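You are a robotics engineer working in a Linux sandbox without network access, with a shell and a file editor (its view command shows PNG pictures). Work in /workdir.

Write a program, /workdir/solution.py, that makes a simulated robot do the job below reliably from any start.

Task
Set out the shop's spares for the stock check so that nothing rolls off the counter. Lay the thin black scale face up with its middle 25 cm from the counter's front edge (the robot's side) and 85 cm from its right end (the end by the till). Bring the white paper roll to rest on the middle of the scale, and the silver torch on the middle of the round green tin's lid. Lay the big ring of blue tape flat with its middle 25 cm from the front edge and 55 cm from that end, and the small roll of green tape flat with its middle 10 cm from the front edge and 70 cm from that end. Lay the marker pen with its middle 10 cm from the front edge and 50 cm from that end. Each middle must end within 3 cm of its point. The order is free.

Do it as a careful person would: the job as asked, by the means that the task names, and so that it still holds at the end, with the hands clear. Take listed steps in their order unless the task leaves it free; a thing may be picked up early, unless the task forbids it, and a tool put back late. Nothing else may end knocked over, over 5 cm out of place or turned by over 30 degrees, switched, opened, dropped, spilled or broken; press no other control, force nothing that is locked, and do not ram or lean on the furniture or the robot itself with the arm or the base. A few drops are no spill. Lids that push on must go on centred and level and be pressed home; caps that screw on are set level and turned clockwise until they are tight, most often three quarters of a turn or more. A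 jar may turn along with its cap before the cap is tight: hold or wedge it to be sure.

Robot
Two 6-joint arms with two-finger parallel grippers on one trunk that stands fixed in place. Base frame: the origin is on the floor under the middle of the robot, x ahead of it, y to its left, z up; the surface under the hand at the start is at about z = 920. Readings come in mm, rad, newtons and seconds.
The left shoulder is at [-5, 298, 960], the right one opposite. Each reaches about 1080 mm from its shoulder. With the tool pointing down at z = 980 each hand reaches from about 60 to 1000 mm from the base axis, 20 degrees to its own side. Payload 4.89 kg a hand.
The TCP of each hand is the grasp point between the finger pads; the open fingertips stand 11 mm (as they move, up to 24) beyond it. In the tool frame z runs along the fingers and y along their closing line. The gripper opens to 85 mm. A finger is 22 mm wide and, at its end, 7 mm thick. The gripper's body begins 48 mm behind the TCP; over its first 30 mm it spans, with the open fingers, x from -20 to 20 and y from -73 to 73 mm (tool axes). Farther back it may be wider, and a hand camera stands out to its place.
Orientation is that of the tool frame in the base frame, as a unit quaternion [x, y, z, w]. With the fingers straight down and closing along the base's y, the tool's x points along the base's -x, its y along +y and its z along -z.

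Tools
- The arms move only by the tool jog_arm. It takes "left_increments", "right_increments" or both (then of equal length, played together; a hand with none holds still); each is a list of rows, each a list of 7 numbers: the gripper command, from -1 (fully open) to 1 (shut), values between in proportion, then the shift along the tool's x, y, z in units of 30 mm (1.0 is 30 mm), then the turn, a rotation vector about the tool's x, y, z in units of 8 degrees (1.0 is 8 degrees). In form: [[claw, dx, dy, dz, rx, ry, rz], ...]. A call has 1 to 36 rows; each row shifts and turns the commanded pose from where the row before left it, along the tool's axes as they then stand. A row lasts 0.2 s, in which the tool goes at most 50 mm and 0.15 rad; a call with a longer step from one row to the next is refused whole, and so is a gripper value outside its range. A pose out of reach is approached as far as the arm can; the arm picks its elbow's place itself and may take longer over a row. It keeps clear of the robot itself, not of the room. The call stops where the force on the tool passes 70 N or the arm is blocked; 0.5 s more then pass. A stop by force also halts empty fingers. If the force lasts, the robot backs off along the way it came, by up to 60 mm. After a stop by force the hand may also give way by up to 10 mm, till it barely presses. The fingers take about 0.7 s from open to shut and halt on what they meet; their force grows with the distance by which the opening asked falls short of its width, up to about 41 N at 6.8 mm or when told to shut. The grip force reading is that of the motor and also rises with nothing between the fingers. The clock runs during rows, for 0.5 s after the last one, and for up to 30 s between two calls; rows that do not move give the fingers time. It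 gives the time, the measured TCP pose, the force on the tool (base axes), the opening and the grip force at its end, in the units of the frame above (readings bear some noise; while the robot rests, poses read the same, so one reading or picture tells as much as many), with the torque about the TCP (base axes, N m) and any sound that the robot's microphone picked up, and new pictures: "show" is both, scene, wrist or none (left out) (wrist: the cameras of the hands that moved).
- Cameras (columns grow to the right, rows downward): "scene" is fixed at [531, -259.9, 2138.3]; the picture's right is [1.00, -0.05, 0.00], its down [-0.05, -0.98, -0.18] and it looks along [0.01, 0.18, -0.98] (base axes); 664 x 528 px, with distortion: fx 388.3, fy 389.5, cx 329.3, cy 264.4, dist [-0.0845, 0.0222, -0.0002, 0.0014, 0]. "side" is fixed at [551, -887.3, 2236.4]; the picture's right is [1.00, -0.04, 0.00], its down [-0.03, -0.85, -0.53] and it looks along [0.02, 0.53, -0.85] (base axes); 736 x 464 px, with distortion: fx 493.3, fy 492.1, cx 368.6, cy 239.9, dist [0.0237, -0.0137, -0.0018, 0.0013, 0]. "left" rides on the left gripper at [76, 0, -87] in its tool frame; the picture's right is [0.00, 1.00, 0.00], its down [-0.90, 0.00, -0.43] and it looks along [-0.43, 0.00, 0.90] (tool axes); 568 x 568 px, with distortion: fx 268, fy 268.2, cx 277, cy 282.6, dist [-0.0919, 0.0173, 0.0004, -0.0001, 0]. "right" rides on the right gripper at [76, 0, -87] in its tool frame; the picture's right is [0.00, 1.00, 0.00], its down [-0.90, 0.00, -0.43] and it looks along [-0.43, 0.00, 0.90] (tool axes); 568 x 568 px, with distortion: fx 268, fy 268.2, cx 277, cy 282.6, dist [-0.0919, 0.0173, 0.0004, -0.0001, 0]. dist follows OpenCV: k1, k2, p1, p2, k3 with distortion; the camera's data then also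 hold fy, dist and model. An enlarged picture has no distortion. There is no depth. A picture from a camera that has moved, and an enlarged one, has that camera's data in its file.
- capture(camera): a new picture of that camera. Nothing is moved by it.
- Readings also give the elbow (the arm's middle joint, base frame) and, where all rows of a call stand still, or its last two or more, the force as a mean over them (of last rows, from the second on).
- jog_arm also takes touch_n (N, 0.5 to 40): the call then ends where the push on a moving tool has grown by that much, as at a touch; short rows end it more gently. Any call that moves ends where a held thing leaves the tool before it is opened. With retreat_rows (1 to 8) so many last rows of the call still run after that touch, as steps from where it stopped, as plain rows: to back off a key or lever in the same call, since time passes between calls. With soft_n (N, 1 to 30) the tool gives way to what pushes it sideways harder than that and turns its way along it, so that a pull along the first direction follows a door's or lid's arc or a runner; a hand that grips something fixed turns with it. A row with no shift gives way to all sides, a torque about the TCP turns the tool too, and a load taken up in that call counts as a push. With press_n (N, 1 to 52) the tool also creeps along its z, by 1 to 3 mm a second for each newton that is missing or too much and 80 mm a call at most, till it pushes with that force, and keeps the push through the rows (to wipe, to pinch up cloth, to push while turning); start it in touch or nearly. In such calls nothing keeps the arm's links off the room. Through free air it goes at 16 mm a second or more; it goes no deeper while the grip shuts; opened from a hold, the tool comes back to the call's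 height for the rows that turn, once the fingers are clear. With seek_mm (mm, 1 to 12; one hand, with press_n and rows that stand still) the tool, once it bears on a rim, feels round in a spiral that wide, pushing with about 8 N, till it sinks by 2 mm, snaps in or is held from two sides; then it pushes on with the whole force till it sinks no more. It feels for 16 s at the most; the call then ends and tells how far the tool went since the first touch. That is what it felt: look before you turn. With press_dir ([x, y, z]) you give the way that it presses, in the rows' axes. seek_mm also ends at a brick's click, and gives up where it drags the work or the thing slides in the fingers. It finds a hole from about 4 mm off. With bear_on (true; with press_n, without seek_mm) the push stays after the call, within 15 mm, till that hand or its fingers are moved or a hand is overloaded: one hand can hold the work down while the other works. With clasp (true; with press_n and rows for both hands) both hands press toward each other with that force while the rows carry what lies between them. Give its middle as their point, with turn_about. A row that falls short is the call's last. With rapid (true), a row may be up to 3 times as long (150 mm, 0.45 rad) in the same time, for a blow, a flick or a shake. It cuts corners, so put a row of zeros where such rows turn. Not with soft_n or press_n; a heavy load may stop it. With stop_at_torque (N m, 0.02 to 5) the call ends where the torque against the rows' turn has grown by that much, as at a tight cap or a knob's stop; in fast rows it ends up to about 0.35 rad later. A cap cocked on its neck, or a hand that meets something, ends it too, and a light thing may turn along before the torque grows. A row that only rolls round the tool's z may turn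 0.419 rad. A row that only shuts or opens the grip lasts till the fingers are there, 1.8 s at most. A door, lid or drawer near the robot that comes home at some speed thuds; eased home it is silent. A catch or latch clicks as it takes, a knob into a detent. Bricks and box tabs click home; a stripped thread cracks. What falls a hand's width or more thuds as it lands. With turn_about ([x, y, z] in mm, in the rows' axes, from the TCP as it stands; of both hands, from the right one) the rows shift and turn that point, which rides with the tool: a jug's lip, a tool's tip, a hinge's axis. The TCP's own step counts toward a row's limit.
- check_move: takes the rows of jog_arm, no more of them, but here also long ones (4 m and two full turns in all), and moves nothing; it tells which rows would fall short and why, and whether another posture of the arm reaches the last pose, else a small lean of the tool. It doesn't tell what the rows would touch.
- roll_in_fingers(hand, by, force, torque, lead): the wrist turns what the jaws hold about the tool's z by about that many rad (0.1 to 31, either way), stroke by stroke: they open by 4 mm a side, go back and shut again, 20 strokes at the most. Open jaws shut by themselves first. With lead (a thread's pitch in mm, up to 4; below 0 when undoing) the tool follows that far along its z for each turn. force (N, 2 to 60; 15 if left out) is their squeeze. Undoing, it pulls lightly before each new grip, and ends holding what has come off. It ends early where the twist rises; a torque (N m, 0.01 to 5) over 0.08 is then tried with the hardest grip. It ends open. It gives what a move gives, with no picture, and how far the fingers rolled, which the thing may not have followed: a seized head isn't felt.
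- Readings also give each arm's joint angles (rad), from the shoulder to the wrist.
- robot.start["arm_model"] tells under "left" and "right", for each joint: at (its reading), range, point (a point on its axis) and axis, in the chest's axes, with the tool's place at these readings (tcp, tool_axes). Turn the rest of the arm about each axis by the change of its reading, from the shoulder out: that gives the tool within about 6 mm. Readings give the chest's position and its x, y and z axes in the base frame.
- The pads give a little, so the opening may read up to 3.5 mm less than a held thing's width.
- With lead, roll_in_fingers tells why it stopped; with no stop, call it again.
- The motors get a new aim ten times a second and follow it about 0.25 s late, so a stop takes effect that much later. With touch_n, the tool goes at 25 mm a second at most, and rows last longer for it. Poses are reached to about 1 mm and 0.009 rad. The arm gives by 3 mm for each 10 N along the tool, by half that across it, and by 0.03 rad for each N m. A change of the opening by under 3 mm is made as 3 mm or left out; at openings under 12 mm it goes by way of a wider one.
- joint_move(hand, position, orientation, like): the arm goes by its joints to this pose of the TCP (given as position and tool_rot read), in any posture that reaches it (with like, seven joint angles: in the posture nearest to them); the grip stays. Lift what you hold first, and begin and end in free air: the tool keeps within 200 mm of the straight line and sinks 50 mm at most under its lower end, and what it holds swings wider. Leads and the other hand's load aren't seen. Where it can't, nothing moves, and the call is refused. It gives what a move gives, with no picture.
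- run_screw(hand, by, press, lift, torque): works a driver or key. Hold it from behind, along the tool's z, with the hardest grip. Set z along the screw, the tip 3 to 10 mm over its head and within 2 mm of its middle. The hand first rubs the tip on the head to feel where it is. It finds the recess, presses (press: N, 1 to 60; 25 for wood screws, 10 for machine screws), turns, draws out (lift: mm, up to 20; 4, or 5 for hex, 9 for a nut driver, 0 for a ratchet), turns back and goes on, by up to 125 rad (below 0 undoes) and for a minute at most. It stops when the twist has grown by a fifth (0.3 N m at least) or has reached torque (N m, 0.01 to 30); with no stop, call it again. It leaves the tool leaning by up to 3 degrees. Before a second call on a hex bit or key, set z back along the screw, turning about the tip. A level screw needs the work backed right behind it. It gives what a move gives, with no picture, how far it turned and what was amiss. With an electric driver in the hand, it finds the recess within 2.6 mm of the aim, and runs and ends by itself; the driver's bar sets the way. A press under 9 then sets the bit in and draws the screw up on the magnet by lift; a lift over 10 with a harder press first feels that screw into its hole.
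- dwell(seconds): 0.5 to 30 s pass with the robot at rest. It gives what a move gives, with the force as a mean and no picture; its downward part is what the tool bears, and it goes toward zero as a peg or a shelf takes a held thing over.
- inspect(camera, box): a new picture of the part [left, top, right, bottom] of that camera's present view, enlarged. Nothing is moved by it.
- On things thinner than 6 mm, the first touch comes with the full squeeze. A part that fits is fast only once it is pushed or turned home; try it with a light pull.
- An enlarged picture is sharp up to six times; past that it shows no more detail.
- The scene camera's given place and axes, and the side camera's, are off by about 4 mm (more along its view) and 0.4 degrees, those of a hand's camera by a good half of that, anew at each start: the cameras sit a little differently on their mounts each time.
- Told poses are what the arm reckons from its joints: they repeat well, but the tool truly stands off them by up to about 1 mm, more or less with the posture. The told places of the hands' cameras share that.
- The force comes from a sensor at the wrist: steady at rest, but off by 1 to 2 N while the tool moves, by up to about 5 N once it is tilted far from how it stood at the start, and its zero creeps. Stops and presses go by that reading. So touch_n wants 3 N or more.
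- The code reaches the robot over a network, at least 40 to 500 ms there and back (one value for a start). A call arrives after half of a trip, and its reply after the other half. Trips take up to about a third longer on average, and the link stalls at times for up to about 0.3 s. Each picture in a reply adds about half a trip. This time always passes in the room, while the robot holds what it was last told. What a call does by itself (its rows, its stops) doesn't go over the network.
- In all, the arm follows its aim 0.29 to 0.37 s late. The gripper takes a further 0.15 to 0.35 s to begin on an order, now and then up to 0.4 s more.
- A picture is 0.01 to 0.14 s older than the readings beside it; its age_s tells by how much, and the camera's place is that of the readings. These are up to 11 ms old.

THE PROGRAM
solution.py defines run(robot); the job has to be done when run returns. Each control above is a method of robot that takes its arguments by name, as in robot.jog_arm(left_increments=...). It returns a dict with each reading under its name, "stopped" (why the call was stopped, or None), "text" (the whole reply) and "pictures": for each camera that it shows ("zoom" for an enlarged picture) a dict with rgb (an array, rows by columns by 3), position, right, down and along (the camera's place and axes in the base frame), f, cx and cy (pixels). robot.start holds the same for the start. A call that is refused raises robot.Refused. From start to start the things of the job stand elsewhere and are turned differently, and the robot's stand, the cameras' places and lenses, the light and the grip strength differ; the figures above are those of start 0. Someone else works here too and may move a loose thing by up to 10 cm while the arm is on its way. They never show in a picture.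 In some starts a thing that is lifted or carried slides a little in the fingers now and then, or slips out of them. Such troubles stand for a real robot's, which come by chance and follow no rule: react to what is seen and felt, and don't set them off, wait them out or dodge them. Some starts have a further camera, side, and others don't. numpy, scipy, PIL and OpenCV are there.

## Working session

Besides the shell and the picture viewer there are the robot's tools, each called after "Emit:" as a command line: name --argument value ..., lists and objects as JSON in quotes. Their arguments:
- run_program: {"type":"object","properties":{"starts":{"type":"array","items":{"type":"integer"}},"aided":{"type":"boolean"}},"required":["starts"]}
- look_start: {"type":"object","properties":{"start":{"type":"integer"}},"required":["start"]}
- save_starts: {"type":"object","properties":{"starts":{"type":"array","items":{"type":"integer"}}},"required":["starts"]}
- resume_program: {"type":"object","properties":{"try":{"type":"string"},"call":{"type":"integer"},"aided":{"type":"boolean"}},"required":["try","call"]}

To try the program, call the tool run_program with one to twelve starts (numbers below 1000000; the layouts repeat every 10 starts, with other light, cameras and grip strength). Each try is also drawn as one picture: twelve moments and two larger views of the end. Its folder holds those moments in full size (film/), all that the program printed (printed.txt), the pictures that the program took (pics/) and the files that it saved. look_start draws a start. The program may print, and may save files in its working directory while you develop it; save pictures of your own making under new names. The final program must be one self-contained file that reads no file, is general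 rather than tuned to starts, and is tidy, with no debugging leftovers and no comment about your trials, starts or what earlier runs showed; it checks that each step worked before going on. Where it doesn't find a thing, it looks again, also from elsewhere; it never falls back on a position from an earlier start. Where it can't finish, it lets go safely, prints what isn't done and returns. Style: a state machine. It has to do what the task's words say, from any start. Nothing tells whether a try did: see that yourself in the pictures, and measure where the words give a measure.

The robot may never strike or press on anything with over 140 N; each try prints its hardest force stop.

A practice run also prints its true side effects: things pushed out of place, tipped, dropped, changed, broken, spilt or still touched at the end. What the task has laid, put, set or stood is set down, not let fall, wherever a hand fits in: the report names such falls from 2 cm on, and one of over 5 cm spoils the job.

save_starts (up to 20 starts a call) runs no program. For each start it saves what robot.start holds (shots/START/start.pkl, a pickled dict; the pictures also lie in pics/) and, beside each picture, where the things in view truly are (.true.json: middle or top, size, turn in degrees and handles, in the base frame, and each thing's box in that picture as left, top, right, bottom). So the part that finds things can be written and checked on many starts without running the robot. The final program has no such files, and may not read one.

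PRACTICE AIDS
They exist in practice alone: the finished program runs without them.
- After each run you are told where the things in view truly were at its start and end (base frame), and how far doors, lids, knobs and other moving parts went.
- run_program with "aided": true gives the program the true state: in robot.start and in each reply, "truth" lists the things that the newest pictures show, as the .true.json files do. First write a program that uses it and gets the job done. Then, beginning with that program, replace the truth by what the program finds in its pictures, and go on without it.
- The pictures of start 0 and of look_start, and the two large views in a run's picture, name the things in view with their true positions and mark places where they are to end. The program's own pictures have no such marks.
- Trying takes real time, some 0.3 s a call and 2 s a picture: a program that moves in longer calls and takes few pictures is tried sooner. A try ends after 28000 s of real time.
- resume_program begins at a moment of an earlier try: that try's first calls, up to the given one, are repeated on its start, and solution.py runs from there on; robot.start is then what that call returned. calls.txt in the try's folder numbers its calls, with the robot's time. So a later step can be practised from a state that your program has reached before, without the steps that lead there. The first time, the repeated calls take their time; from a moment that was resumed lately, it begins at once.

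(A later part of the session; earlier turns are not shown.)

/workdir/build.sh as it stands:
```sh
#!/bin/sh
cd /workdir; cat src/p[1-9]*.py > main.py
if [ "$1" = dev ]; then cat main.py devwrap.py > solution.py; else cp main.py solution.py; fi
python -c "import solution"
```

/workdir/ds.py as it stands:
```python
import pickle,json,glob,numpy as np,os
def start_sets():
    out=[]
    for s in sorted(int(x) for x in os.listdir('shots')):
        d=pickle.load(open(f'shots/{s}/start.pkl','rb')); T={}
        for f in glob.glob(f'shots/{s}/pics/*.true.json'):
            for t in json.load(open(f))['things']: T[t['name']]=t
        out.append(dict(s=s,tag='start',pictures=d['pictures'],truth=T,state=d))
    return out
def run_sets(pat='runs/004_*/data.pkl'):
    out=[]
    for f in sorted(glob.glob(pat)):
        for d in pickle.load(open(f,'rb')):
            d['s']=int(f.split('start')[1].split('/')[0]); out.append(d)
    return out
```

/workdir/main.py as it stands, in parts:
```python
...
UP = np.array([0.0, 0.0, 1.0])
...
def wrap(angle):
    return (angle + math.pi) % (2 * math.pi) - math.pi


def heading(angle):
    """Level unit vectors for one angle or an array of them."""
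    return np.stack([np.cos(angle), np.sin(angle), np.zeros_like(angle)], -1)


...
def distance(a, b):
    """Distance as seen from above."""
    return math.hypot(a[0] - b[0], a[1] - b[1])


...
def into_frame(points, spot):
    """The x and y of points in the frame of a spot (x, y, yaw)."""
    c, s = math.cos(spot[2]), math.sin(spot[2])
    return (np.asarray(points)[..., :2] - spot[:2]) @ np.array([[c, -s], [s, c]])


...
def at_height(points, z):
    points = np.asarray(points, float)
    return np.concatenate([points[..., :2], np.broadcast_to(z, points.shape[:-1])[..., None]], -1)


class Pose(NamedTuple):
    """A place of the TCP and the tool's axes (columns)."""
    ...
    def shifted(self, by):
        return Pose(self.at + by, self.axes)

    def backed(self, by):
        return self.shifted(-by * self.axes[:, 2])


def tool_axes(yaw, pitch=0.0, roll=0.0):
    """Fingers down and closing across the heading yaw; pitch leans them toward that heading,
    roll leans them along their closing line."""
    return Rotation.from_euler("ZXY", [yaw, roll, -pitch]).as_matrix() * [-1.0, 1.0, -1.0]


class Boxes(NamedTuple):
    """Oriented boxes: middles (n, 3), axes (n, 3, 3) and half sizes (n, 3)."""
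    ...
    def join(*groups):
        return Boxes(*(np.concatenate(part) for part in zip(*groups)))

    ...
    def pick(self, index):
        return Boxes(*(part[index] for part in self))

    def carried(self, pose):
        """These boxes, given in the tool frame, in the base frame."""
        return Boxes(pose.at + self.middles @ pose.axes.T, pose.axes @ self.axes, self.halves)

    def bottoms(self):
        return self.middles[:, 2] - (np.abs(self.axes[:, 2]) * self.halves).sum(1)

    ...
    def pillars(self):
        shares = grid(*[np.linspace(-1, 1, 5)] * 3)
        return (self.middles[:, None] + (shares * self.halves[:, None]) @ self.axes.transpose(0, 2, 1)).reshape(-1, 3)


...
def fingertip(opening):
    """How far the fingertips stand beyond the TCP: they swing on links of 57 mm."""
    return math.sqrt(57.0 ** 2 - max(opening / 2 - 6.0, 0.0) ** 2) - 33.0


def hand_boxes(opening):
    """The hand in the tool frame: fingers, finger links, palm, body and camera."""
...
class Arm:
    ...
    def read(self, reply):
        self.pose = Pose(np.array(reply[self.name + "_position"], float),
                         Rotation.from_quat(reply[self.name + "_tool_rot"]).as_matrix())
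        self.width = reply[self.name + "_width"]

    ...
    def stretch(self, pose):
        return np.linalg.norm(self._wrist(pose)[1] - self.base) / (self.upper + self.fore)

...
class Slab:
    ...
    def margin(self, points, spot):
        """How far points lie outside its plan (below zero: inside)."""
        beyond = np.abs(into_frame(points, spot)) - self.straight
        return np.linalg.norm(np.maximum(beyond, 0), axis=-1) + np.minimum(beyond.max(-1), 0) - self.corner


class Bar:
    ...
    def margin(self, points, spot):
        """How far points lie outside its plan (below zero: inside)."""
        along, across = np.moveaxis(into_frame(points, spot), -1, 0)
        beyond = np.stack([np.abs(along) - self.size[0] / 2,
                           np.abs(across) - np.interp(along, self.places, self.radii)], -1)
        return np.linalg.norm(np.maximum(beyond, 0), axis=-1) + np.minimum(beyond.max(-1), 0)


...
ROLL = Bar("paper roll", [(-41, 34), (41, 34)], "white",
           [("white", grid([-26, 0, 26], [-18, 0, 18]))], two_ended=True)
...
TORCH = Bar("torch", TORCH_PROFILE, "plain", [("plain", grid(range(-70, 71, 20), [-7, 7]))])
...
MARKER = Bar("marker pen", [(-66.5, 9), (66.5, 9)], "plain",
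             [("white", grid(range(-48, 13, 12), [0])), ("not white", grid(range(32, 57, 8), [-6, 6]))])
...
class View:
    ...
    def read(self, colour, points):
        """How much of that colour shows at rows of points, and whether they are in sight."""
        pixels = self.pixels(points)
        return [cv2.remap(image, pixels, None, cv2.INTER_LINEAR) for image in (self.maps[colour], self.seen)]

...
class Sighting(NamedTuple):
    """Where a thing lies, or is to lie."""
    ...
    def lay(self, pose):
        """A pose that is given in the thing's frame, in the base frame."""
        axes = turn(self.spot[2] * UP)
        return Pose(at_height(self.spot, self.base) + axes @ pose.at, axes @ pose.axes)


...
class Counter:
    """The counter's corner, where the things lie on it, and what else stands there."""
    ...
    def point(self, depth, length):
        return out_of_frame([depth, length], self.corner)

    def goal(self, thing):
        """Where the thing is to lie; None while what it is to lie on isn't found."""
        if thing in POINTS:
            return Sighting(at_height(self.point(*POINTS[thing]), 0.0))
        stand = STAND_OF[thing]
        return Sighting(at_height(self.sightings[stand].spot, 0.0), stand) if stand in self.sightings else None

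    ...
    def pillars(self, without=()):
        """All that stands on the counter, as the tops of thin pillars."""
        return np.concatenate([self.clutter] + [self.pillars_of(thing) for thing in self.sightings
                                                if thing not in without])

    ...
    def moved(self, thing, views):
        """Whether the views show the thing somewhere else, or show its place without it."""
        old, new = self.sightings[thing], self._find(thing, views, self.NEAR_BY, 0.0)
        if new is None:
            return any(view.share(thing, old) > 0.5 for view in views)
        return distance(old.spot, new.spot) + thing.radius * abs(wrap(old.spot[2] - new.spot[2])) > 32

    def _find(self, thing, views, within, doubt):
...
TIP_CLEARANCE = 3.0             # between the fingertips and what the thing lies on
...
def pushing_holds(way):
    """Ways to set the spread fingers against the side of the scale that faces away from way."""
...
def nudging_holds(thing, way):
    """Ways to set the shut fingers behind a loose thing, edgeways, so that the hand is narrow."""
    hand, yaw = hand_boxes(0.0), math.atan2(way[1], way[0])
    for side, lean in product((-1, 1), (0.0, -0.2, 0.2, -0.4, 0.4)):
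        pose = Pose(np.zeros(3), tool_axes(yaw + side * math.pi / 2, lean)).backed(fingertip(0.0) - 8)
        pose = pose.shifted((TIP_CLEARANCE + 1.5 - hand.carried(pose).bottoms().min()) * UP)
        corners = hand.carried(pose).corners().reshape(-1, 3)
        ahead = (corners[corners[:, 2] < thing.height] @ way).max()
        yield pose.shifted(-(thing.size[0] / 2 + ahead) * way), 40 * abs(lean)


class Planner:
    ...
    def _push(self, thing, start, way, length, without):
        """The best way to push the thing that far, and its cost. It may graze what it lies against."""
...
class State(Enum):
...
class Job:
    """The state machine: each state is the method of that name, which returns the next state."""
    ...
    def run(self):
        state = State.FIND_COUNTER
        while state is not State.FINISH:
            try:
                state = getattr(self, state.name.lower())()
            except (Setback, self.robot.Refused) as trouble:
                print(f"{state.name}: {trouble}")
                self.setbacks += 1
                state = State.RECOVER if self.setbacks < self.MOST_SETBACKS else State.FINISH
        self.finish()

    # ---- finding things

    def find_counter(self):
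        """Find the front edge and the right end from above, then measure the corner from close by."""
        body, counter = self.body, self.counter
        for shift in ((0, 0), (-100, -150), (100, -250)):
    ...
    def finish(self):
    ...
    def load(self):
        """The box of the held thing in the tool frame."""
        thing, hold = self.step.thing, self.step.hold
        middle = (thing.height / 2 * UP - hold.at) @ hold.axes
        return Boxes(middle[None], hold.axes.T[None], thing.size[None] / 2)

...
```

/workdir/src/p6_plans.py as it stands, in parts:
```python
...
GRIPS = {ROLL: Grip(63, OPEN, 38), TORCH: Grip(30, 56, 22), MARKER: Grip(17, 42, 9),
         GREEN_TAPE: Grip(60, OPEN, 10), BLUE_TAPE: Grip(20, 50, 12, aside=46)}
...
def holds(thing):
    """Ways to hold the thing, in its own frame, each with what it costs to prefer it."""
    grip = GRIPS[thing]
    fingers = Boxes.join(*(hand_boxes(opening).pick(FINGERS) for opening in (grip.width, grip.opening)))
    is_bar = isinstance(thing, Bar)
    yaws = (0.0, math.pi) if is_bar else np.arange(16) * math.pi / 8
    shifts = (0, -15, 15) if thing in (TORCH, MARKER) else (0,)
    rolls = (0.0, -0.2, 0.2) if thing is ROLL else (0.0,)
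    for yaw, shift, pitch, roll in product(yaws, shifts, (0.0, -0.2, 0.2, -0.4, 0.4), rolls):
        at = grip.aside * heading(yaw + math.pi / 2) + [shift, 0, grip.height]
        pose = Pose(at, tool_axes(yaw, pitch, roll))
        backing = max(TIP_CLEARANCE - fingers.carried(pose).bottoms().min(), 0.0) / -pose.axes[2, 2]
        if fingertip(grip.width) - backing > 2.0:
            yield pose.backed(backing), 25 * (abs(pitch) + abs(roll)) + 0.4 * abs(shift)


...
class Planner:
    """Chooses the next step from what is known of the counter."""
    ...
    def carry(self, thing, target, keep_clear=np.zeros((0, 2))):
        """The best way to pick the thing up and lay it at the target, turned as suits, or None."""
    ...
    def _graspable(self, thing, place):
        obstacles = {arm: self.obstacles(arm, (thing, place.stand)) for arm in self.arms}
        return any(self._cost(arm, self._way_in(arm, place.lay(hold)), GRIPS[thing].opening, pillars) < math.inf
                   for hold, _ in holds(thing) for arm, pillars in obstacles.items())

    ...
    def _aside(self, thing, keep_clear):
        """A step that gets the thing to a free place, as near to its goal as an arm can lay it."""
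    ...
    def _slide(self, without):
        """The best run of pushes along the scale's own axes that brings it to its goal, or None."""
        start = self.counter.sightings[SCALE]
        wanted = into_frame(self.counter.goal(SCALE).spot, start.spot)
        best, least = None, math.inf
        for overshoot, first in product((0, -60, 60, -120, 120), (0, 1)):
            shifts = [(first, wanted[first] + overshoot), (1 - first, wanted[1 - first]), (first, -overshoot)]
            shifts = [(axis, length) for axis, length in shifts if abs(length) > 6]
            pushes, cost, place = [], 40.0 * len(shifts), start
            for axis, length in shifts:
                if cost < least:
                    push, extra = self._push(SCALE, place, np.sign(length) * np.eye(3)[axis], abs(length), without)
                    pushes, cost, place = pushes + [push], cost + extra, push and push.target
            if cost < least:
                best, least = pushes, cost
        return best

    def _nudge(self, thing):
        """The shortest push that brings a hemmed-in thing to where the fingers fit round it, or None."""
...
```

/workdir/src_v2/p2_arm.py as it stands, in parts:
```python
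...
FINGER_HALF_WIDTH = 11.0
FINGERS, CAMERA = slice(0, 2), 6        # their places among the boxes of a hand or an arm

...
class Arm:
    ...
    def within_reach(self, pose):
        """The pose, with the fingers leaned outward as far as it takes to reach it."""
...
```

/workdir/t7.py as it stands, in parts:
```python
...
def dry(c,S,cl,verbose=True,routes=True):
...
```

View /workdir/runs/013_start64/film.png

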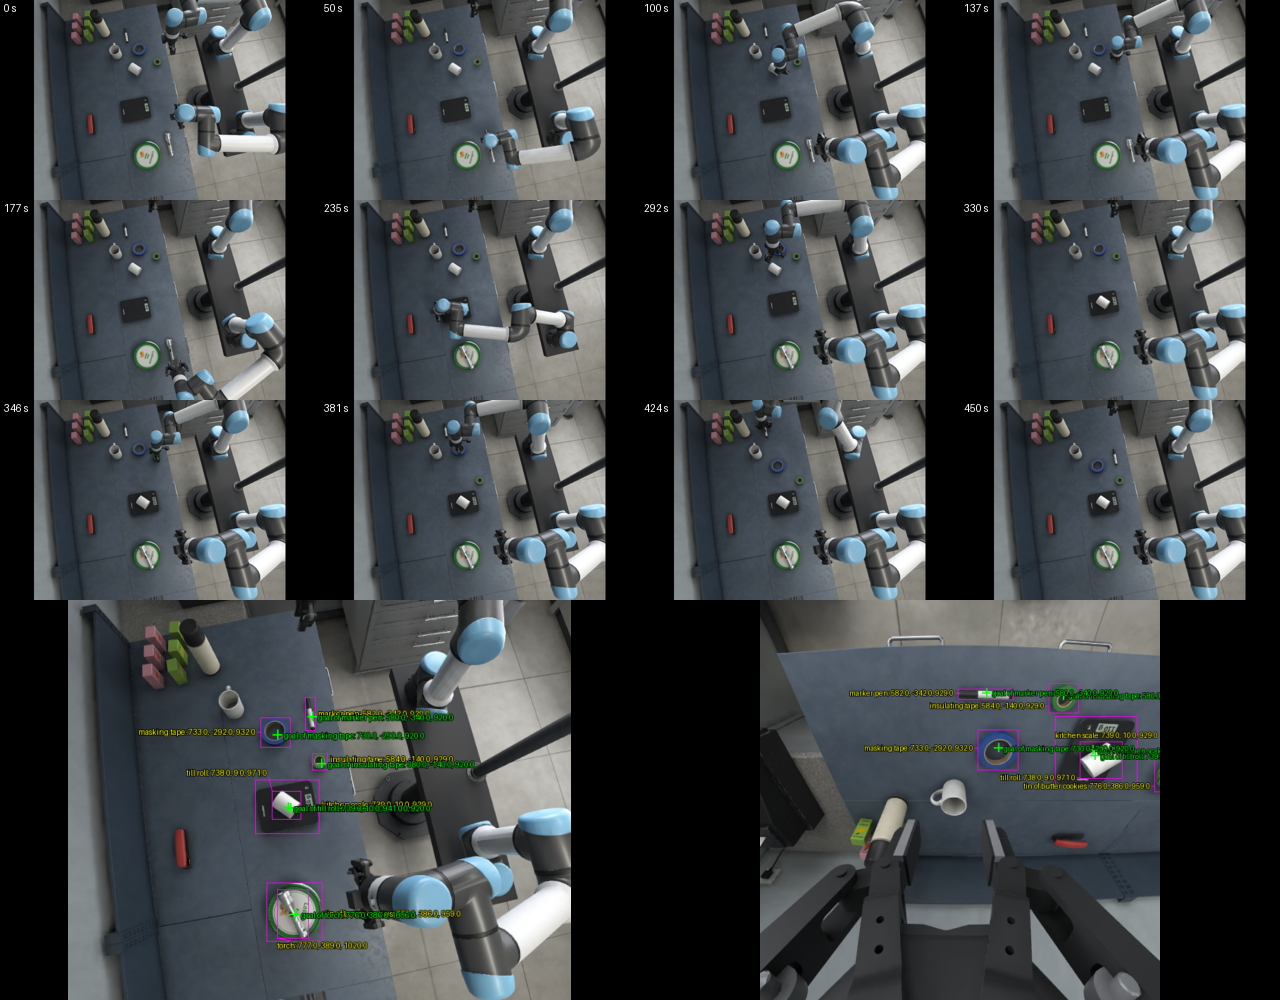

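```bash
cd /workdir; cp -r src src_v3; python - <<'EOF'
import re
def sub(f,a,b):
    s=open(f).read(); assert s.count(a)==1,(f,a,s.count(a)); open(f,'w').write(s.replace(a,b))
sub('src/p5_counter.py',"""        return distance(old.spot, new.spot) + thing.radius * abs(wrap(old.spot[2] - new.spot[2])) > 32
""","""        swing = abs(math.sin(old.spot[2] - new.spot[2]))
        return distance(old.spot, new.spot) + thing.radius * swing > 32
""")
sub('src/p6_plans.py',"""    hand, yaw = hand_boxes(0.0), math.atan2(way[1], way[0])
    for side, lean in product((-1, 1), (0.0, -0.2, 0.2, -0.4, 0.4)):
        pose = Pose(np.zeros(3), tool_axes(yaw + side * math.pi / 2, lean)).backed(fingertip(0.0) - 8)
        pose = pose.shifted((TIP_CLEARANCE + 1.5 - hand.carried(pose).bottoms().min()) * UP)
""","""    hand, yaw = hand_boxes(0.0), math.atan2(way[1], way[0])
    lowest = max(TIP_CLEARANCE + 1.5, thing.height / 2 - 12)
    for side, lean in product((-1, 1), (0.0, -0.2, 0.2, -0.4, 0.4)):
        pose = Pose(np.zeros(3), tool_axes(yaw + side * math.pi / 2, lean)).backed(fingertip(0.0) - 8)
        pose = pose.shifted((lowest - hand.carried(pose).bottoms().min()) * UP)
""")
sub('src/p8_job.py',"""        state = State.FIND_COUNTER
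        while state is not State.FINISH:
            try:
                state = getattr(self, state.name.lower())()
            except (Setback, self.robot.Refused) as trouble:
                print(f"{state.name}: {trouble}")
                self.setbacks += 1
                state = State.RECOVER if self.setbacks < self.MOST_SETBACKS else State.FINISH
        self.finish()
""","""        state = State.FIND_COUNTER
        try:
            while state is not State.FINISH:
                state = self.advance(state)
        finally:
            self.finish()

    def advance(self, state):
        try:
            return getattr(self, state.name.lower())()
        except (Setback, self.robot.Refused) as trouble:
            print(f"{state.name}: {trouble}")
            self.setbacks += 1
            return State.RECOVER if self.setbacks < self.MOST_SETBACKS else State.FINISH
""")
EOF
./build.sh dev; python - <<'EOF'
from t1 import *
store=pickle.load(open('my/store.pkl','rb'))
for k,(c,S,cl) in store.items():
    print(k,c.round(0),{n[:6]:M.into_frame(s,c).round().astype(int).tolist() for n,s in S.items()})
EOF
python -m pyflakes main.py 2>&1 | head; awk 'length>120' main.py | wc -l
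```

```text
20 [ 430. -740.    0.] {'tin': [290, 1117], 'scale': [167, 805], 'blue t': [210, 354], 'green ': [95, 609], 'paper ': [354, 664], 'torch': [43, 1009], 'marker': [248, 184]}
21 [ 430. -790.    0.] {'tin': [328, 1391], 'scale': [157, 744], 'blue t': [137, 346], 'green ': [115, 515], 'paper ': [231, 554], 'torch': [53, 958], 'marker': [76, 90]}
22 [ 480. -790.    0.] {'tin': [299, 1366], 'scale': [107, 989], 'blue t': [204, 299], 'green ': [109, 536], 'paper ': [231, 635], 'torch': [48, 1280], 'marker': [238, 126]}
23 [ 480. -790.    0.] {'tin': [267, 1406], 'scale': [227, 988], 'blue t': [217, 483], 'green ': [93, 589], 'paper ': [361, 609], 'torch': [63, 961], 'marker': [39, 325]}
24 [ 480. -840.    0.] {'tin': [298, 1225], 'scale': [331, 887], 'blue t': [212, 412], 'green ': [91, 549], 'paper ': [276, 575], 'torch': [129, 1184], 'marker': [296, 264]}
25 [ 480. -740.    0.] {'tin': [370, 1284], 'scale': [150, 794], 'blue t': [206, 294], 'green ': [93, 546], 'paper ': [352, 624], 'torch': [193, 1154], 'marker': [95, 327]}
26 [ 480. -840.    0.] {'tin': [276, 1150], 'scale': [166, 604], 'blue t': [193, 294], 'green ': [72, 465], 'paper ': [352, 597], 'torch': [63, 1088], 'marker': [296, 352]}
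27 [ 480. -790.    0.] {'tin': [342, 1222], 'scale': [201, 736], 'blue t': [208, 429], 'green ': [88, 579], 'paper ': [399, 643], 'torch': [167, 1146], 'marker': [95, 339]}
28 [ 430. -790.    0.] {'tin': [343, 1104], 'scale': [121, 663], 'blue t': [235, 367], 'green ': [117, 494], 'paper ': [321, 587], 'torch': [130, 1095], 'marker': [160, 125]}
29 [ 530. -790.    0.] {'tin': [343, 1348], 'scale': [231, 721], 'blue t': [201, 235], 'green ': [122, 482], 'paper ': [406, 574], 'torch': [49, 1287], 'marker': [37, 106]}
python3.13: No module named pyflakes
0
```

```bash
cd /workdir; python - <<'EOF'
def sub(f,a,b):
    s=open(f).read(); assert s.count(a)==1,(f,a,s.count(a)); open(f,'w').write(s.replace(a,b))
sub('src/p6_plans.py','''    """Ways to hold the thing, in its own frame, each with what it costs to prefer it."""
    grip = GRIPS[thing]
    fingers = Boxes.join(*(hand_boxes(opening).pick(FINGERS) for opening in (grip.width, grip.opening)))
    is_bar = isinstance(thing, Bar)
    yaws = (0.0, math.pi) if is_bar else np.arange(16) * math.pi / 8
    shifts = (0, -15, 15) if thing in (TORCH, MARKER) else (0,)
    rolls = (0.0, -0.2, 0.2) if thing is ROLL else (0.0,)
    for yaw, shift, pitch, roll in product(yaws, shifts, (0.0, -0.2, 0.2, -0.4, 0.4), rolls):
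        at = grip.aside * heading(yaw + math.pi / 2) + [shift, 0, grip.height]
        pose = Pose(at, tool_axes(yaw, pitch, roll))
        backing = max(TIP_CLEARANCE - fingers.carried(pose).bottoms().min(), 0.0) / -pose.axes[2, 2]
        if fingertip(grip.width) - backing > 2.0:
            yield pose.backed(backing), 25 * (abs(pitch) + abs(roll)) + 0.4 * abs(shift)
''','''    """Ways to hold the thing, in its own frame, each with what speaks against it.
    The steepest leans cost so much that they serve only at the limit of the arm's reach."""
    grip = GRIPS[thing]
    hand = hand_boxes(grip.opening)
    fingers = Boxes.join(hand.pick(FINGERS), hand_boxes(grip.width).pick(FINGERS))
    yaws = (0.0, math.pi) if isinstance(thing, Bar) else np.arange(16) * math.pi / 8
    shifts = (0, -15, 15) if thing in (TORCH, MARKER) else (0,)
    pitches = {0.0: 0, -0.2: 5, 0.2: 5, -0.4: 10, 0.4: 10, 0.7: 70}
    rolls = {0.0: 0, -0.2: 5, 0.2: 5, -0.5: 70, 0.5: 70} if thing is ROLL else {0.0: 0}
    for yaw, shift, pitch, roll in product(yaws, shifts, pitches, rolls):
        at = grip.aside * heading(yaw + math.pi / 2) + [shift, 0, grip.height]
        pose = Pose(at, tool_axes(yaw, pitch, roll))
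        backing = max(TIP_CLEARANCE - fingers.carried(pose).bottoms().min(), 0.0) / -pose.axes[2, 2]
        if fingertip(grip.width) - backing > 2.0 and hand.carried(pose).bottoms()[PALM] > 15:
            yield pose.backed(backing), pitches[pitch] + rolls[roll] + 0.4 * abs(shift)
''')
sub('src/p2_arm.py',"FINGERS, CAMERA = slice(0, 2), 6        #","FINGERS, PALM, CAMERA = slice(0, 2), 4, 6   #")
EOF
./build.sh dev; python - <<'EOF'
from t1 import *
for th in M.GRIPS:
    H=list(M.holds(th)); print(th.name,len(H))
    seen=set()
    for p,c in H:
        b=M.hand_boxes(M.GRIPS[th].opening).carried(p).bottoms().round()
        k=(c,tuple(b))
        if c>=10 and k not in seen and c%1==0 and c not in (16,11,76): seen.add(k); print('  ',c,p.at.round(),p.axes[:,2].round(2),b)
EOF
```

```text
paper roll 60
   70.0 [ 0.  0. 38.] [-0.   -0.48 -0.88] [49.  4. 81. 29. 45. 78. 89.]
   70.0 [ 0.  0. 38.] [-0.    0.48 -0.88] [ 4. 49. 29. 81. 45. 78. 89.]
   10.0 [ 0.  0. 38.] [-0.2  -0.19 -0.96] [ 34.  15.  69.  48.  66.  93. 110.]
   10.0 [ 0.  0. 38.] [-0.2   0.19 -0.96] [ 15.  34.  48.  69.  66.  93. 110.]
   75.0 [ 0.  1. 39.] [-0.2  -0.47 -0.86] [49.  4. 80. 27. 42. 70. 97.]
   75.0 [ 0. -1. 39.] [-0.2   0.47 -0.86] [ 4. 49. 27. 80. 42. 70. 97.]
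   10.0 [ 0.  0. 38.] [ 0.2  -0.19 -0.96] [34. 15. 69. 48. 66. 93. 83.]
   10.0 [ 0.  0. 38.] [ 0.2   0.19 -0.96] [15. 34. 48. 69. 66. 93. 83.]
   75.0 [-0.  1. 39.] [ 0.2  -0.47 -0.86] [49.  4. 80. 27. 42. 70. 72.]
   75.0 [-0. -1. 39.] [ 0.2   0.47 -0.86] [ 4. 49. 27. 80. 42. 70. 72.]
   10.0 [ 0.  0. 38.] [-0.39 -0.   -0.92] [ 24.  24.  58.  58.  74.  93. 121.]
   15.0 [ 0.  0. 38.] [-0.39 -0.18 -0.9 ] [ 33.  14.  65.  43.  59.  80. 114.]
   15.0 [ 0.  0. 38.] [-0.39  0.18 -0.9 ] [ 14.  33.  43.  65.  59.  80. 114.]
   80.0 [ 1.  1. 40.] [-0.39 -0.44 -0.81] [ 48.   4.  77.  24.  37.  60. 101.]
   80.0 [ 1. -1. 40.] [-0.39  0.44 -0.81] [  4.  48.  24.  77.  37.  60. 101.]
   10.0 [ 0.  0. 38.] [ 0.39  0.   -0.92] [24. 24. 58. 58. 74. 93. 65.]
   15.0 [ 0.  0. 38.] [ 0.39 -0.18 -0.9 ] [33. 14. 65. 43. 59. 80. 60.]
   15.0 [ 0.  0. 38.] [ 0.39  0.18 -0.9 ] [14. 33. 43. 65. 59. 80. 60.]
   80.0 [-1.  1. 40.] [ 0.39 -0.44 -0.81] [48.  4. 77. 24. 37. 60. 52.]
   80.0 [-1. -1. 40.] [ 0.39  0.44 -0.81] [ 4. 48. 24. 77. 37. 60. 52.]
   70.0 [ 0.  0. 38.] [ 0.64  0.   -0.76] [23. 23. 50. 50. 62. 71. 29.]
   75.0 [ 0.  0. 38.] [ 0.64 -0.15 -0.75] [31. 13. 58. 36. 47. 58. 24.]
   75.0 [ 0.  0. 38.] [ 0.64  0.15 -0.75] [13. 31. 36. 58. 47. 58. 24.]
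   140.0 [-3.  1. 41.] [ 0.64 -0.37 -0.67] [48.  3. 70. 18. 27. 41. 20.]
   140.0 [-3. -1. 41.] [ 0.64  0.37 -0.67] [ 3. 48. 18. 70. 27. 41. 20.]
torch 36
   10.0 [ 3.  0. 29.] [-0.39 -0.   -0.92] [  6.   6.  40.  40.  65.  84. 111.]
   10.0 [-3.  0. 29.] [ 0.39  0.   -0.92] [ 6.  6. 40. 40. 65. 84. 56.]
   70.0 [-5.  0. 28.] [ 0.64  0.   -0.76] [ 6.  6. 33. 33. 52. 60. 19.]
marker pen 18
green tape 80
   10.0 [ 6.  0. 25.] [-0.39 -0.   -0.92] [ 10.  10.  44.  44.  61.  80. 107.]
   10.0 [-6.  0. 25.] [ 0.39  0.   -0.92] [10. 10. 44. 44. 61. 80. 52.]
blue tape 96
   10.0 [ 7. 46. 29.] [-0.39 -0.   -0.92] [  6.   6.  40.  40.  66.  85. 112.]
   10.0 [-7. 46. 29.] [ 0.39  0.   -0.92] [ 6.  6. 40. 40. 66. 85. 57.]
   70.0 [-14.  46.  28.] [ 0.64  0.   -0.76] [ 5.  5. 33. 33. 52. 61. 19.]
```

```bash
cd /workdir; python - <<'EOF'
def sub(f,a,b):
    s=open(f).read(); assert s.count(a)==1,(f,a,s.count(a)); open(f,'w').write(s.replace(a,b))
sub('src/p6_plans.py',"0.4: 10, 0.7: 70}","0.4: 10, -0.6: 70, 0.6: 70}")
sub('src/p6_plans.py',"bottoms()[PALM] > 15:","bottoms()[BULK].min() > 25:")
sub('src/p2_arm.py',"FINGERS, PALM, CAMERA = slice(0, 2), 4, 6   #","FINGERS, BULK, CAMERA = slice(0, 2), slice(4, 7), 6     #")
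EOF
./build.sh dev; python - <<'EOF'
from t1 import *
for th in M.GRIPS:
    H=list(M.holds(th)); print(th.name,len(H),sorted({c for _,c in H}))
EOF
python t19.py '[59]' v bars
cat > t20.py <<'EOF'
# reach map of the roll: shoved up to 100 mm in any direction
from t1 import *
from multiprocessing import Pool
store=pickle.load(open('my/store.pkl','rb')); BY={t.name:t for t in M.THINGS}
def f(a):
    k,name,ang=a; c,S,cl=store[k]; C=M.Counter(c); C.clutter=cl
    for n,sp in S.items(): C.sightings[BY[n]]=M.Sighting(sp)
    th=BY[name]; sp=C.sightings[th].spot+100*M.heading(np.float64(ang))
    if th.margin(C.pillars((th,)),sp).min()<3: return None
    C.sightings[th]=M.Sighting(sp)
    for a_,l in zip(arms,(1150,420)): a_.pose=a_.within_reach(M.Pose(M.at_height(C.point(100,l),1380.),M.Job.OVERVIEW)); a_.width=85
    P=M.Planner(C,arms)
    if th is M.SCALE: ok=P._slide((M.SCALE,*M.GRIPS)) is not None
    elif th is M.TIN: ok=P.carry(M.TORCH,C.goal(M.TORCH)) is not None or P._aside(M.TORCH,np.zeros((0,2))) and 'aside'
    else: ok=P._graspable(th,C.sightings[th]) or P._nudge(th) and 'nudge'
    return None if ok is True else (k,name,ang,sp.round(1).tolist(),ok)
with Pool(2) as p:
    for o in p.imap(f,[(k,n,a) for k in store for n in BY for a in (-0.8,0,0.8)]):
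        if o: print(o,flush=True)
EOF
time python t20.py
```

```text
paper roll 70 [0.0, 5.0, 10.0, 15.0, 70.0, 75.0, 80.0, 140.0]
torch 36 [0.0, 5.0, 6.0, 10.0, 11.0, 16.0, 70.0, 76.0]
marker pen 18 [0.0, 5.0, 6.0, 11.0]
green tape 80 [0.0, 5.0, 10.0]
blue tape 96 [0.0, 5.0, 10.0, 70.0]
59 shove paper roll ok to sc> sc> * pa gr bl ma
1 trials 0 failed
(24, 'scale', -0.8, [880.4, -24.6, -0.0], False)
(24, 'scale', 0, [910.7, 47.2, -0.0], False)
(24, 'scale', 0.8, [880.4, 118.9, -0.0], False)
(24, 'marker pen', -0.8, [845.7, -647.3, 4.7], 'nudge')
(24, 'marker pen', 0, [876.0, -575.6, 4.7], None)
(26, 'torch', 0.8, [612.3, 320.2, 4.7], 'nudge')
(28, 'torch', 0, [659.7, 305.0, 4.7], 'nudge')
real	0m37.575s
user	1m10.718s
sys	0m0.128s
```

```bash
cd /workdir; sed -i 's/product((0, -60, 60, -120, 120), (0, 1))/product((0, -60, 60, -120, 120, -200, 200, -280, 280), (0, 1))/' src/p6_plans.py; ./build.sh dev; cat > t21.py <<'EOF'
from t1 import *
import t7
store=t7.store
for ang in (-1.2,-0.8,-0.4,0,0.4,0.8,1.2):
  for d in (70,100):
    c,S,cl=store[24]; S=dict(S); S['scale']=S['scale']+d*M.heading(np.float64(ang)); t=time.time()
    print(ang,d,S['scale'],t7.dry(c,S,cl,verbose=(ang==0),routes=False),round(time.time()-t),flush=True)
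EOF
time python t21.py
```

```text
-1.2 70 [836.11 -18.07  -0.01] (8, []) 8
-1.2 100 [846.98 -46.03  -0.01] (8, []) 8
-0.8 70 [859.51  -3.04  -0.01] (10, []) 18
-0.8 100 [880.42 -24.56  -0.01] (5, ['scale', 'paper roll', 'blue tape']) 22
-0.4 70 [875.22  19.91  -0.01] (5, ['scale', 'paper roll', 'blue tape']) 21
-0.4 100 [902.85   8.23  -0.01] (5, ['scale', 'paper roll', 'blue tape']) 16
   torch      left   to [ 298. 1225.] way None lean 0.40 tw -1.69 -1.03 st 0.63 0.77 gap 18 40 z 949 1.6s 
   green tape right  to [100. 700.] way None lean 0.00 tw -0.01 0.26 st 0.57 0.64 gap 40 40 z 942 3.4s 
   marker pen right  to [100. 500.] way None lean 0.00 tw 1.18 1.48 st 0.81 0.57 gap 40 40 z 947 2.9s 
   blue tape  right  to [410. 550.] way None lean 0.00 tw -0.15 0.05 st 0.69 0.95 gap 29 31 z 947 4.9s 
   blue tape  right  to [260. 400.] way None lean 0.00 tw -0.35 -0.56 st 0.92 0.73 gap 31 38 z 947 2.1s 
0 70 [880.75  47.17  -0.01] (5, ['scale', 'paper roll', 'blue tape']) 17
   torch      left   to [ 298. 1225.] way None lean 0.40 tw -1.69 -1.03 st 0.63 0.77 gap 18 40 z 949 1.2s 
   green tape right  to [100. 700.] way None lean 0.00 tw -0.01 0.26 st 0.57 0.64 gap 40 40 z 942 1.7s 
   marker pen right  to [100. 500.] way None lean 0.00 tw 1.18 1.48 st 0.81 0.57 gap 40 40 z 947 1.3s 
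   blue tape  right  to [410. 550.] way None lean 0.00 tw -0.15 0.05 st 0.69 0.95 gap 29 31 z 947 2.6s 
   blue tape  right  to [260. 400.] way None lean 0.00 tw -0.35 -0.56 st 0.92 0.73 gap 31 38 z 947 1.5s 
0 100 [910.75  47.17  -0.01] (5, ['scale', 'paper roll', 'blue tape']) 9
0.4 70 [875.22  74.43  -0.01] (5, ['scale', 'paper roll', 'blue tape']) 13
0.4 100 [902.85  86.11  -0.01] (5, ['scale', 'paper roll', 'blue tape']) 11
0.8 70 [859.51  97.39  -0.01] (9, []) 8
0.8 100 [880.42 118.91  -0.01] (5, ['scale', 'paper roll', 'blue tape']) 14
1.2 70 [836.11 112.41  -0.01] (7, []) 4
1.2 100 [846.98 140.38  -0.01] (7, []) 6
real	2m53.725s
user	2m52.388s
sys	0m0.067s
```

```bash
cd /workdir; cat > t22.py <<'EOF'
from t1 import *
store=pickle.load(open('my/store.pkl','rb')); BY={t.name:t for t in M.THINGS}
c,S,cl=store[24]; C=M.Counter(c); C.clutter=cl
for n,sp in S.items(): C.sightings[BY[n]]=M.Sighting(sp)
for a_,l in zip(arms,(1150,420)): a_.pose=a_.within_reach(M.Pose(M.at_height(C.point(100,l),1380.),M.Job.OVERVIEW)); a_.width=85
P=M.Planner(C,arms); W=(M.SCALE,*M.GRIPS)
for x in (860,880,910):
  for y in (-230,-150,-70,10,47,110,170):
    s=M.Sighting(np.array([x,y,0.])); o=[]
    for way,L in (([-1,0,0],x-730),([0,-1,0],60),([0,1,0],60)):
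        way=np.array(way,float); p,cst=P._push(M.SCALE,s,way,L,W)
        st=min(a.stretch(s.lay(h).shifted(-14*way)) for a in arms for h,_ in M.pushing_holds(way))
        o.append(f'{cst:5.0f} st {st:.3f}')
    print(x,y,o)
b=M.into_frame(cl,c); import collections
from scipy.cluster.hierarchy import fclusterdata
lab=fclusterdata(cl[:,:2],15,'distance')
for l in set(lab): q=cl[lab==l]; print(q.min(0).round(),q.max(0).round())
print(S)
EOF
python t22.py
```

```text
860 -230 ['   24 st 0.910', '   18 st 0.874', '   17 st 0.860']
860 -150 ['  inf st 0.935', '   19 st 0.898', '    9 st 0.861']
860 -70 ['  inf st 0.967', '   27 st 0.914', '   11 st 0.872']
860 10 ['  inf st 0.997', '   18 st 0.887', '   19 st 0.892']
860 47 ['  inf st 0.978', '   11 st 0.877', '   26 st 0.905']
860 110 ['  inf st 0.950', '   10 st 0.866', '   26 st 0.913']
860 170 ['   25 st 0.928', '   42 st 0.860', '  inf st 0.891']
880 -230 ['  inf st 0.934', '   25 st 0.897', '   18 st 0.884']
880 -150 ['  inf st 0.958', '   26 st 0.921', '   10 st 0.885']
880 -70 ['  inf st 0.990', '   34 st 0.936', '   12 st 0.896']
880 10 ['  inf st 1.019', '   26 st 0.910', '   26 st 0.915']
880 47 ['  inf st 1.001', '   18 st 0.900', '   28 st 0.928']
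880 110 ['  inf st 0.973', '   11 st 0.889', '   34 st 0.936']
880 170 ['  inf st 0.951', '   33 st 0.884', '  inf st 0.914']
910 -230 ['  inf st 0.970', '   34 st 0.932', '   20 st 0.920']
910 -150 ['  inf st 0.993', '   41 st 0.955', '   18 st 0.921']
910 -70 ['  inf st 1.024', '  inf st 0.970', '   27 st 0.931']
910 10 ['  inf st 1.052', '   35 st 0.945', '   35 st 0.950']
910 47 ['  inf st 1.034', '   27 st 0.936', '  inf st 0.962']
910 110 ['  inf st 1.008', '   19 st 0.925', '  inf st 0.970']
910 170 ['  inf st 0.986', '   21 st 0.920', '  inf st 0.949']
[1134.   64.  996.] [1174.  154.  996.]
[ 844. -506. 1041.] [ 944. -386. 1041.]
[1054. -656. 1266.] [1174. -576. 1266.]
[ 914. -696. 1266.] [ 994. -596. 1266.]
[1004. -816. 1266.] [1114. -736. 1266.]
{'tin': array([777.67012148, 385.12975846,   0.        ]), 'scale': array([ 8.10745381e+02,  4.71722246e+01, -8.45189277e-03]), 'blue tape': array([ 692.10937724, -427.63443424,    0.        ]), 'green tape': array([ 571.18205321, -291.02852076,    0.        ]), 'paper roll': array([ 756.41372634, -264.54567743,    2.34462641]), 'torch': array([609.00746932, 344.00318166,   4.72811895]), 'marker pen': array([ 776.00639776, -575.61197184,    4.70275029])}
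```

```bash
cd /workdir; cat > devhack.py <<'EOF'

# ======== hack: prefer steep holds; nudge the roll first ========
_h=holds
def holds(thing):
    for p,c in _h(thing): yield p,(c-70 if c>=70 else c+100)
_ns=Planner.next_step; _todo=[ROLL]
def _next(s,wanted):
    while _todo:
        th=_todo.pop(0)
        st=th in s.counter.sightings and s._nudge(th)
        if st: return st
    return _ns(s,wanted)
Planner.next_step=_next
EOF
./build.sh dev; cat devhack.py >> solution.py; python -c "import solution"
```

```text
(no output)
```

Emit:
run_program --starts '[67,69,74,70]' --aided true

```text
start 67: the program ran to its end; ended at 316 s after 220 calls; force stops 0; side effects: none; picture: runs/014_start67/film.png
truly, at the start (base frame, mm): kitchen scale middle [682.0, -54.0, 929.0], turned -90.0 degrees; packing counter top [890.0, -25.0, 920.0], turned -90.0 degrees; till roll middle [877.0, -144.0, 953.0], turned -18.0 degrees; torch middle [647.0, 361.0, 942.0], turned -90.0 degrees; tin of butter cookies middle [824.0, 436.0, 959.0], turned -176.0 degrees; masking tape middle [689.0, -362.0, 932.0], turned 174.0 degrees; insulating tape middle [570.0, -212.0, 929.0], turned -19.0 degrees; marker pen middle [576.0, -452.0, 929.0], turned -90.0 degrees; kitchen scale tare button middle [596.0, -109.0, 939.0], slid to -0.0 (shut 0.0, open 2.0); stationery drawer middle [592.0, -15.0, 828.0], slid to 0.0 (shut 0.0, open 250.0)
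truly, at the end (base frame, mm): kitchen scale middle [729.0, 64.0, 929.0], turned -91.0 degrees; packing counter top [890.0, -25.0, 920.0], turned -90.0 degrees; till roll middle [731.0, 63.0, 971.0], turned -3.0 degrees; torch middle [825.0, 440.0, 1020.0], turned -120.0 degrees; tin of butter cookies middle [824.0, 436.0, 959.0], turned -176.0 degrees; masking tape middle [729.0, -231.0, 932.0], turned 180.0 degrees; insulating tape middle [582.0, -86.0, 929.0], turned -20.0 degrees; marker pen middle [578.0, -290.0, 929.0], turned -91.0 degrees
truly, parts that move: kitchen scale tare button slides from 0 (shut) to 2 (open) mm: -0 at the start, -0 to -0 on the way, -0 at the end; stationery drawer slides from 0 (shut) to 250 (open) mm: 0 at the start, 0 to 0 on the way, 0 at the end; cleaning drawer slides from 0 (shut) to 250 (open) mm: 0 at the start, 0 to 0 on the way, 0 at the end; stapler arm turns from 0 (shut) to 9 (open) degrees: -0 at the start, -0 to -0 on the way, -0 at the end; spares drawer slides from 0 (shut) to 250 (open) mm: 0 at the start, 0 to 0 on the way, 0 at the end
Done: all six things were seen on their points.
steps {'paper roll': 2, 'torch': 1, 'scale': 2, 'green tape': 1, 'blue tape': 1, 'marker pen': 1} t 315.0

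start 69: the program ran to its end; ended at 333 s after 221 calls; force stops 0; side effects: none; picture: runs/014_start69/film.png
truly, at the start (base frame, mm): kitchen scale middle [762.0, -66.0, 929.0], turned -90.0 degrees; packing counter top [940.0, -25.0, 920.0], turned -90.0 degrees; till roll middle [936.0, -212.0, 953.0], turned -142.0 degrees; torch middle [580.0, 504.0, 942.0], turned -90.0 degrees; tin of butter cookies middle [877.0, 565.0, 959.0], turned -4.0 degrees; masking tape middle [733.0, -548.0, 932.0], turned 117.0 degrees; insulating tape middle [655.0, -303.0, 929.0], turned 87.0 degrees; marker pen middle [569.0, -676.0, 929.0], turned -90.0 degrees; kitchen scale tare button middle [676.0, -121.0, 939.0], slid to -0.0 (shut 0.0, open 2.0); stationery drawer middle [642.0, -15.0, 828.0], slid to 0.0 (shut 0.0, open 250.0)
truly, at the end (base frame, mm): kitchen scale middle [780.0, 59.0, 929.0], turned -90.0 degrees; packing counter top [940.0, -25.0, 920.0], turned -90.0 degrees; till roll middle [783.0, 56.0, 971.0], turned -143.0 degrees; torch middle [878.0, 567.0, 1020.0], turned -30.0 degrees; tin of butter cookies middle [877.0, 565.0, 959.0], turned -4.0 degrees; masking tape middle [778.0, -245.0, 932.0], turned 124.0 degrees; insulating tape middle [631.0, -89.0, 929.0], turned 87.0 degrees; marker pen middle [628.0, -292.0, 929.0], turned -90.0 degrees
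truly, parts that move: kitchen scale tare button slides from 0 (shut) to 2 (open) mm: -0 at the start, -0 to -0 on the way, -0 at the end; stationery drawer slides from 0 (shut) to 250 (open) mm: 0 at the start, 0 to 0 on the way, 0 at the end; cleaning drawer slides from 0 (shut) to 250 (open) mm: 0 at the start, 0 to 0 on the way, 0 at the end; stapler arm turns from 0 (shut) to 9 (open) degrees: -0 at the start, -0 to -0 on the way, -0 at the end; spares drawer slides from 0 (shut) to 250 (open) mm: 0 at the start, 0 to 0 on the way, 0 at the end
Done: all six things were seen on their points.
steps {'paper roll': 2, 'torch': 1, 'scale': 2, 'green tape': 1, 'blue tape': 1, 'marker pen': 1} t 332.2

start 74: the program ran to its end; ended at 293 s after 221 calls; force stops 0; side effects: none; picture: runs/014_start74/film.png
truly, at the start (base frame, mm): kitchen scale middle [806.0, 46.0, 929.0], turned -90.0 degrees; packing counter top [890.0, -75.0, 920.0], turned -90.0 degrees; till roll middle [756.0, -261.0, 953.0], turned 134.0 degrees; torch middle [606.0, 345.0, 942.0], turned -90.0 degrees; tin of butter cookies middle [776.0, 386.0, 959.0], turned 63.0 degrees; masking tape middle [696.0, -430.0, 932.0], turned -95.0 degrees; insulating tape middle [573.0, -293.0, 929.0], turned -70.0 degrees; marker pen middle [781.0, -579.0, 929.0], turned -90.0 degrees; kitchen scale tare button middle [720.0, -9.0, 939.0], slid to -0.0 (shut 0.0, open 2.0); cleaning drawer middle [592.0, -520.0, 828.0], slid to 0.0 (shut 0.0, open 250.0); mug middle [880.0, -438.0, 967.0], turned -90.0 degrees; stationery drawer middle [592.0, -65.0, 828.0], slid to 0.0 (shut 0.0, open 250.0); spares drawer middle [592.0, 390.0, 828.0], slid to 0.0 (shut 0.0, open 250.0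)
truly, at the end (base frame, mm): kitchen scale middle [730.0, 9.0, 929.0], turned -91.0 degrees; packing counter top [890.0, -75.0, 920.0], turned -90.0 degrees; till roll middle [733.0, 12.0, 971.0], turned 136.0 degrees; torch middle [778.0, 390.0, 1020.0], turned -105.0 degrees; tin of butter cookies middle [776.0, 386.0, 959.0], turned 63.0 degrees; masking tape middle [728.0, -286.0, 932.0], turned -91.0 degrees; insulating tape middle [579.0, -141.0, 929.0], turned -71.0 degrees; marker pen middle [577.0, -343.0, 929.0], turned -90.0 degrees
truly, parts that move: kitchen scale tare button slides from 0 (shut) to 2 (open) mm: -0 at the start, -0 to -0 on the way, -0 at the end; cleaning drawer slides from 0 (shut) to 250 (open) mm: 0 at the start, 0 to 0 on the way, 0 at the end; stationery drawer slides from 0 (shut) to 250 (open) mm: 0 at the start, 0 to 0 on the way, 0 at the end; spares drawer slides from 0 (shut) to 250 (open) mm: 0 at the start, 0 to 0 on the way, 0 at the end; stapler arm turns from 0 (shut) to 9 (open) degrees: -0 at the start, -0 to -0 on the way, -0 at the end
Done: all six things were seen on their points.
steps {'paper roll': 2, 'torch': 1, 'scale': 2, 'green tape': 1, 'blue tape': 1, 'marker pen': 1} t 292.1

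start 70: the program ran to its end; ended at 421 s after 276 calls; force stops 0; side effects: cookie tin was pushed out of place; picture: runs/014_start70/film.png
truly, at the start (base frame, mm): kitchen scale middle [596.0, 65.0, 929.0], turned -90.0 degrees; packing counter top [840.0, 25.0, 920.0], turned -90.0 degrees; till roll middle [781.0, -73.0, 953.0], turned 145.0 degrees; torch middle [473.0, 270.0, 942.0], turned -90.0 degrees; tin of butter cookies middle [718.0, 376.0, 959.0], turned -41.0 degrees; masking tape middle [643.0, -385.0, 932.0], turned -121.0 degrees; insulating tape middle [525.0, -130.0, 929.0], turned 166.0 degrees; marker pen middle [681.0, -556.0, 929.0], turned -90.0 degrees; kitchen scale tare button middle [510.0, 10.0, 939.0], slid to -0.0 (shut 0.0, open 2.0); mug middle [830.0, -338.0, 967.0], turned -90.0 degrees; cleaning drawer middle [542.0, -420.0, 828.0], slid to 0.0 (shut 0.0, open 250.0); stationery drawer middle [542.0, 35.0, 828.0], slid to 0.0 (shut 0.0, open 250.0)
truly, at the end (base frame, mm): kitchen scale middle [678.0, 112.0, 929.0], turned -90.0 degrees; packing counter top [840.0, 25.0, 920.0], turned -90.0 degrees; till roll middle [678.0, 111.0, 971.0], turned 145.0 degrees; torch middle [1025.0, 414.0, 1020.0], turned -28.0 degrees; tin of butter cookies middle [1022.0, 413.0, 959.0], turned 15.0 degrees; masking tape middle [681.0, -183.0, 932.0], turned -117.0 degrees; insulating tape middle [533.0, -36.0, 929.0], turned 166.0 degrees; marker pen middle [529.0, -239.0, 929.0], turned -89.0 degrees
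truly, parts that move: kitchen scale tare button slides from 0 (shut) to 2 (open) mm: -0 at the start, -0 to -0 on the way, -0 at the end; cleaning drawer slides from 0 (shut) to 250 (open) mm: 0 at the start, 0 to 0 on the way, 0 at the end; stationery drawer slides from 0 (shut) to 250 (open) mm: 0 at the start, 0 to 0 on the way, 0 at the end; stapler arm turns from 0 (shut) to 9 (open) degrees: -0 at the start, -0 to -0 on the way, -0 at the end; spares drawer slides from 0 (shut) to 250 (open) mm: 0 at the start, 0 to 0 on the way, 0 at the end
CARRY: the tin is not where it was
CARRY: stopped in row 14 (left hand): the force on the tool changed by as much as was asked; the commanded pose now lies on the row's line, as far along as the tool got
Done: all six things were seen on their points.
steps {'paper roll': 2, 'torch': 4, 'scale': 2, 'green tape': 1, 'blue tape': 1, 'marker pen': 1} t 419.7
```

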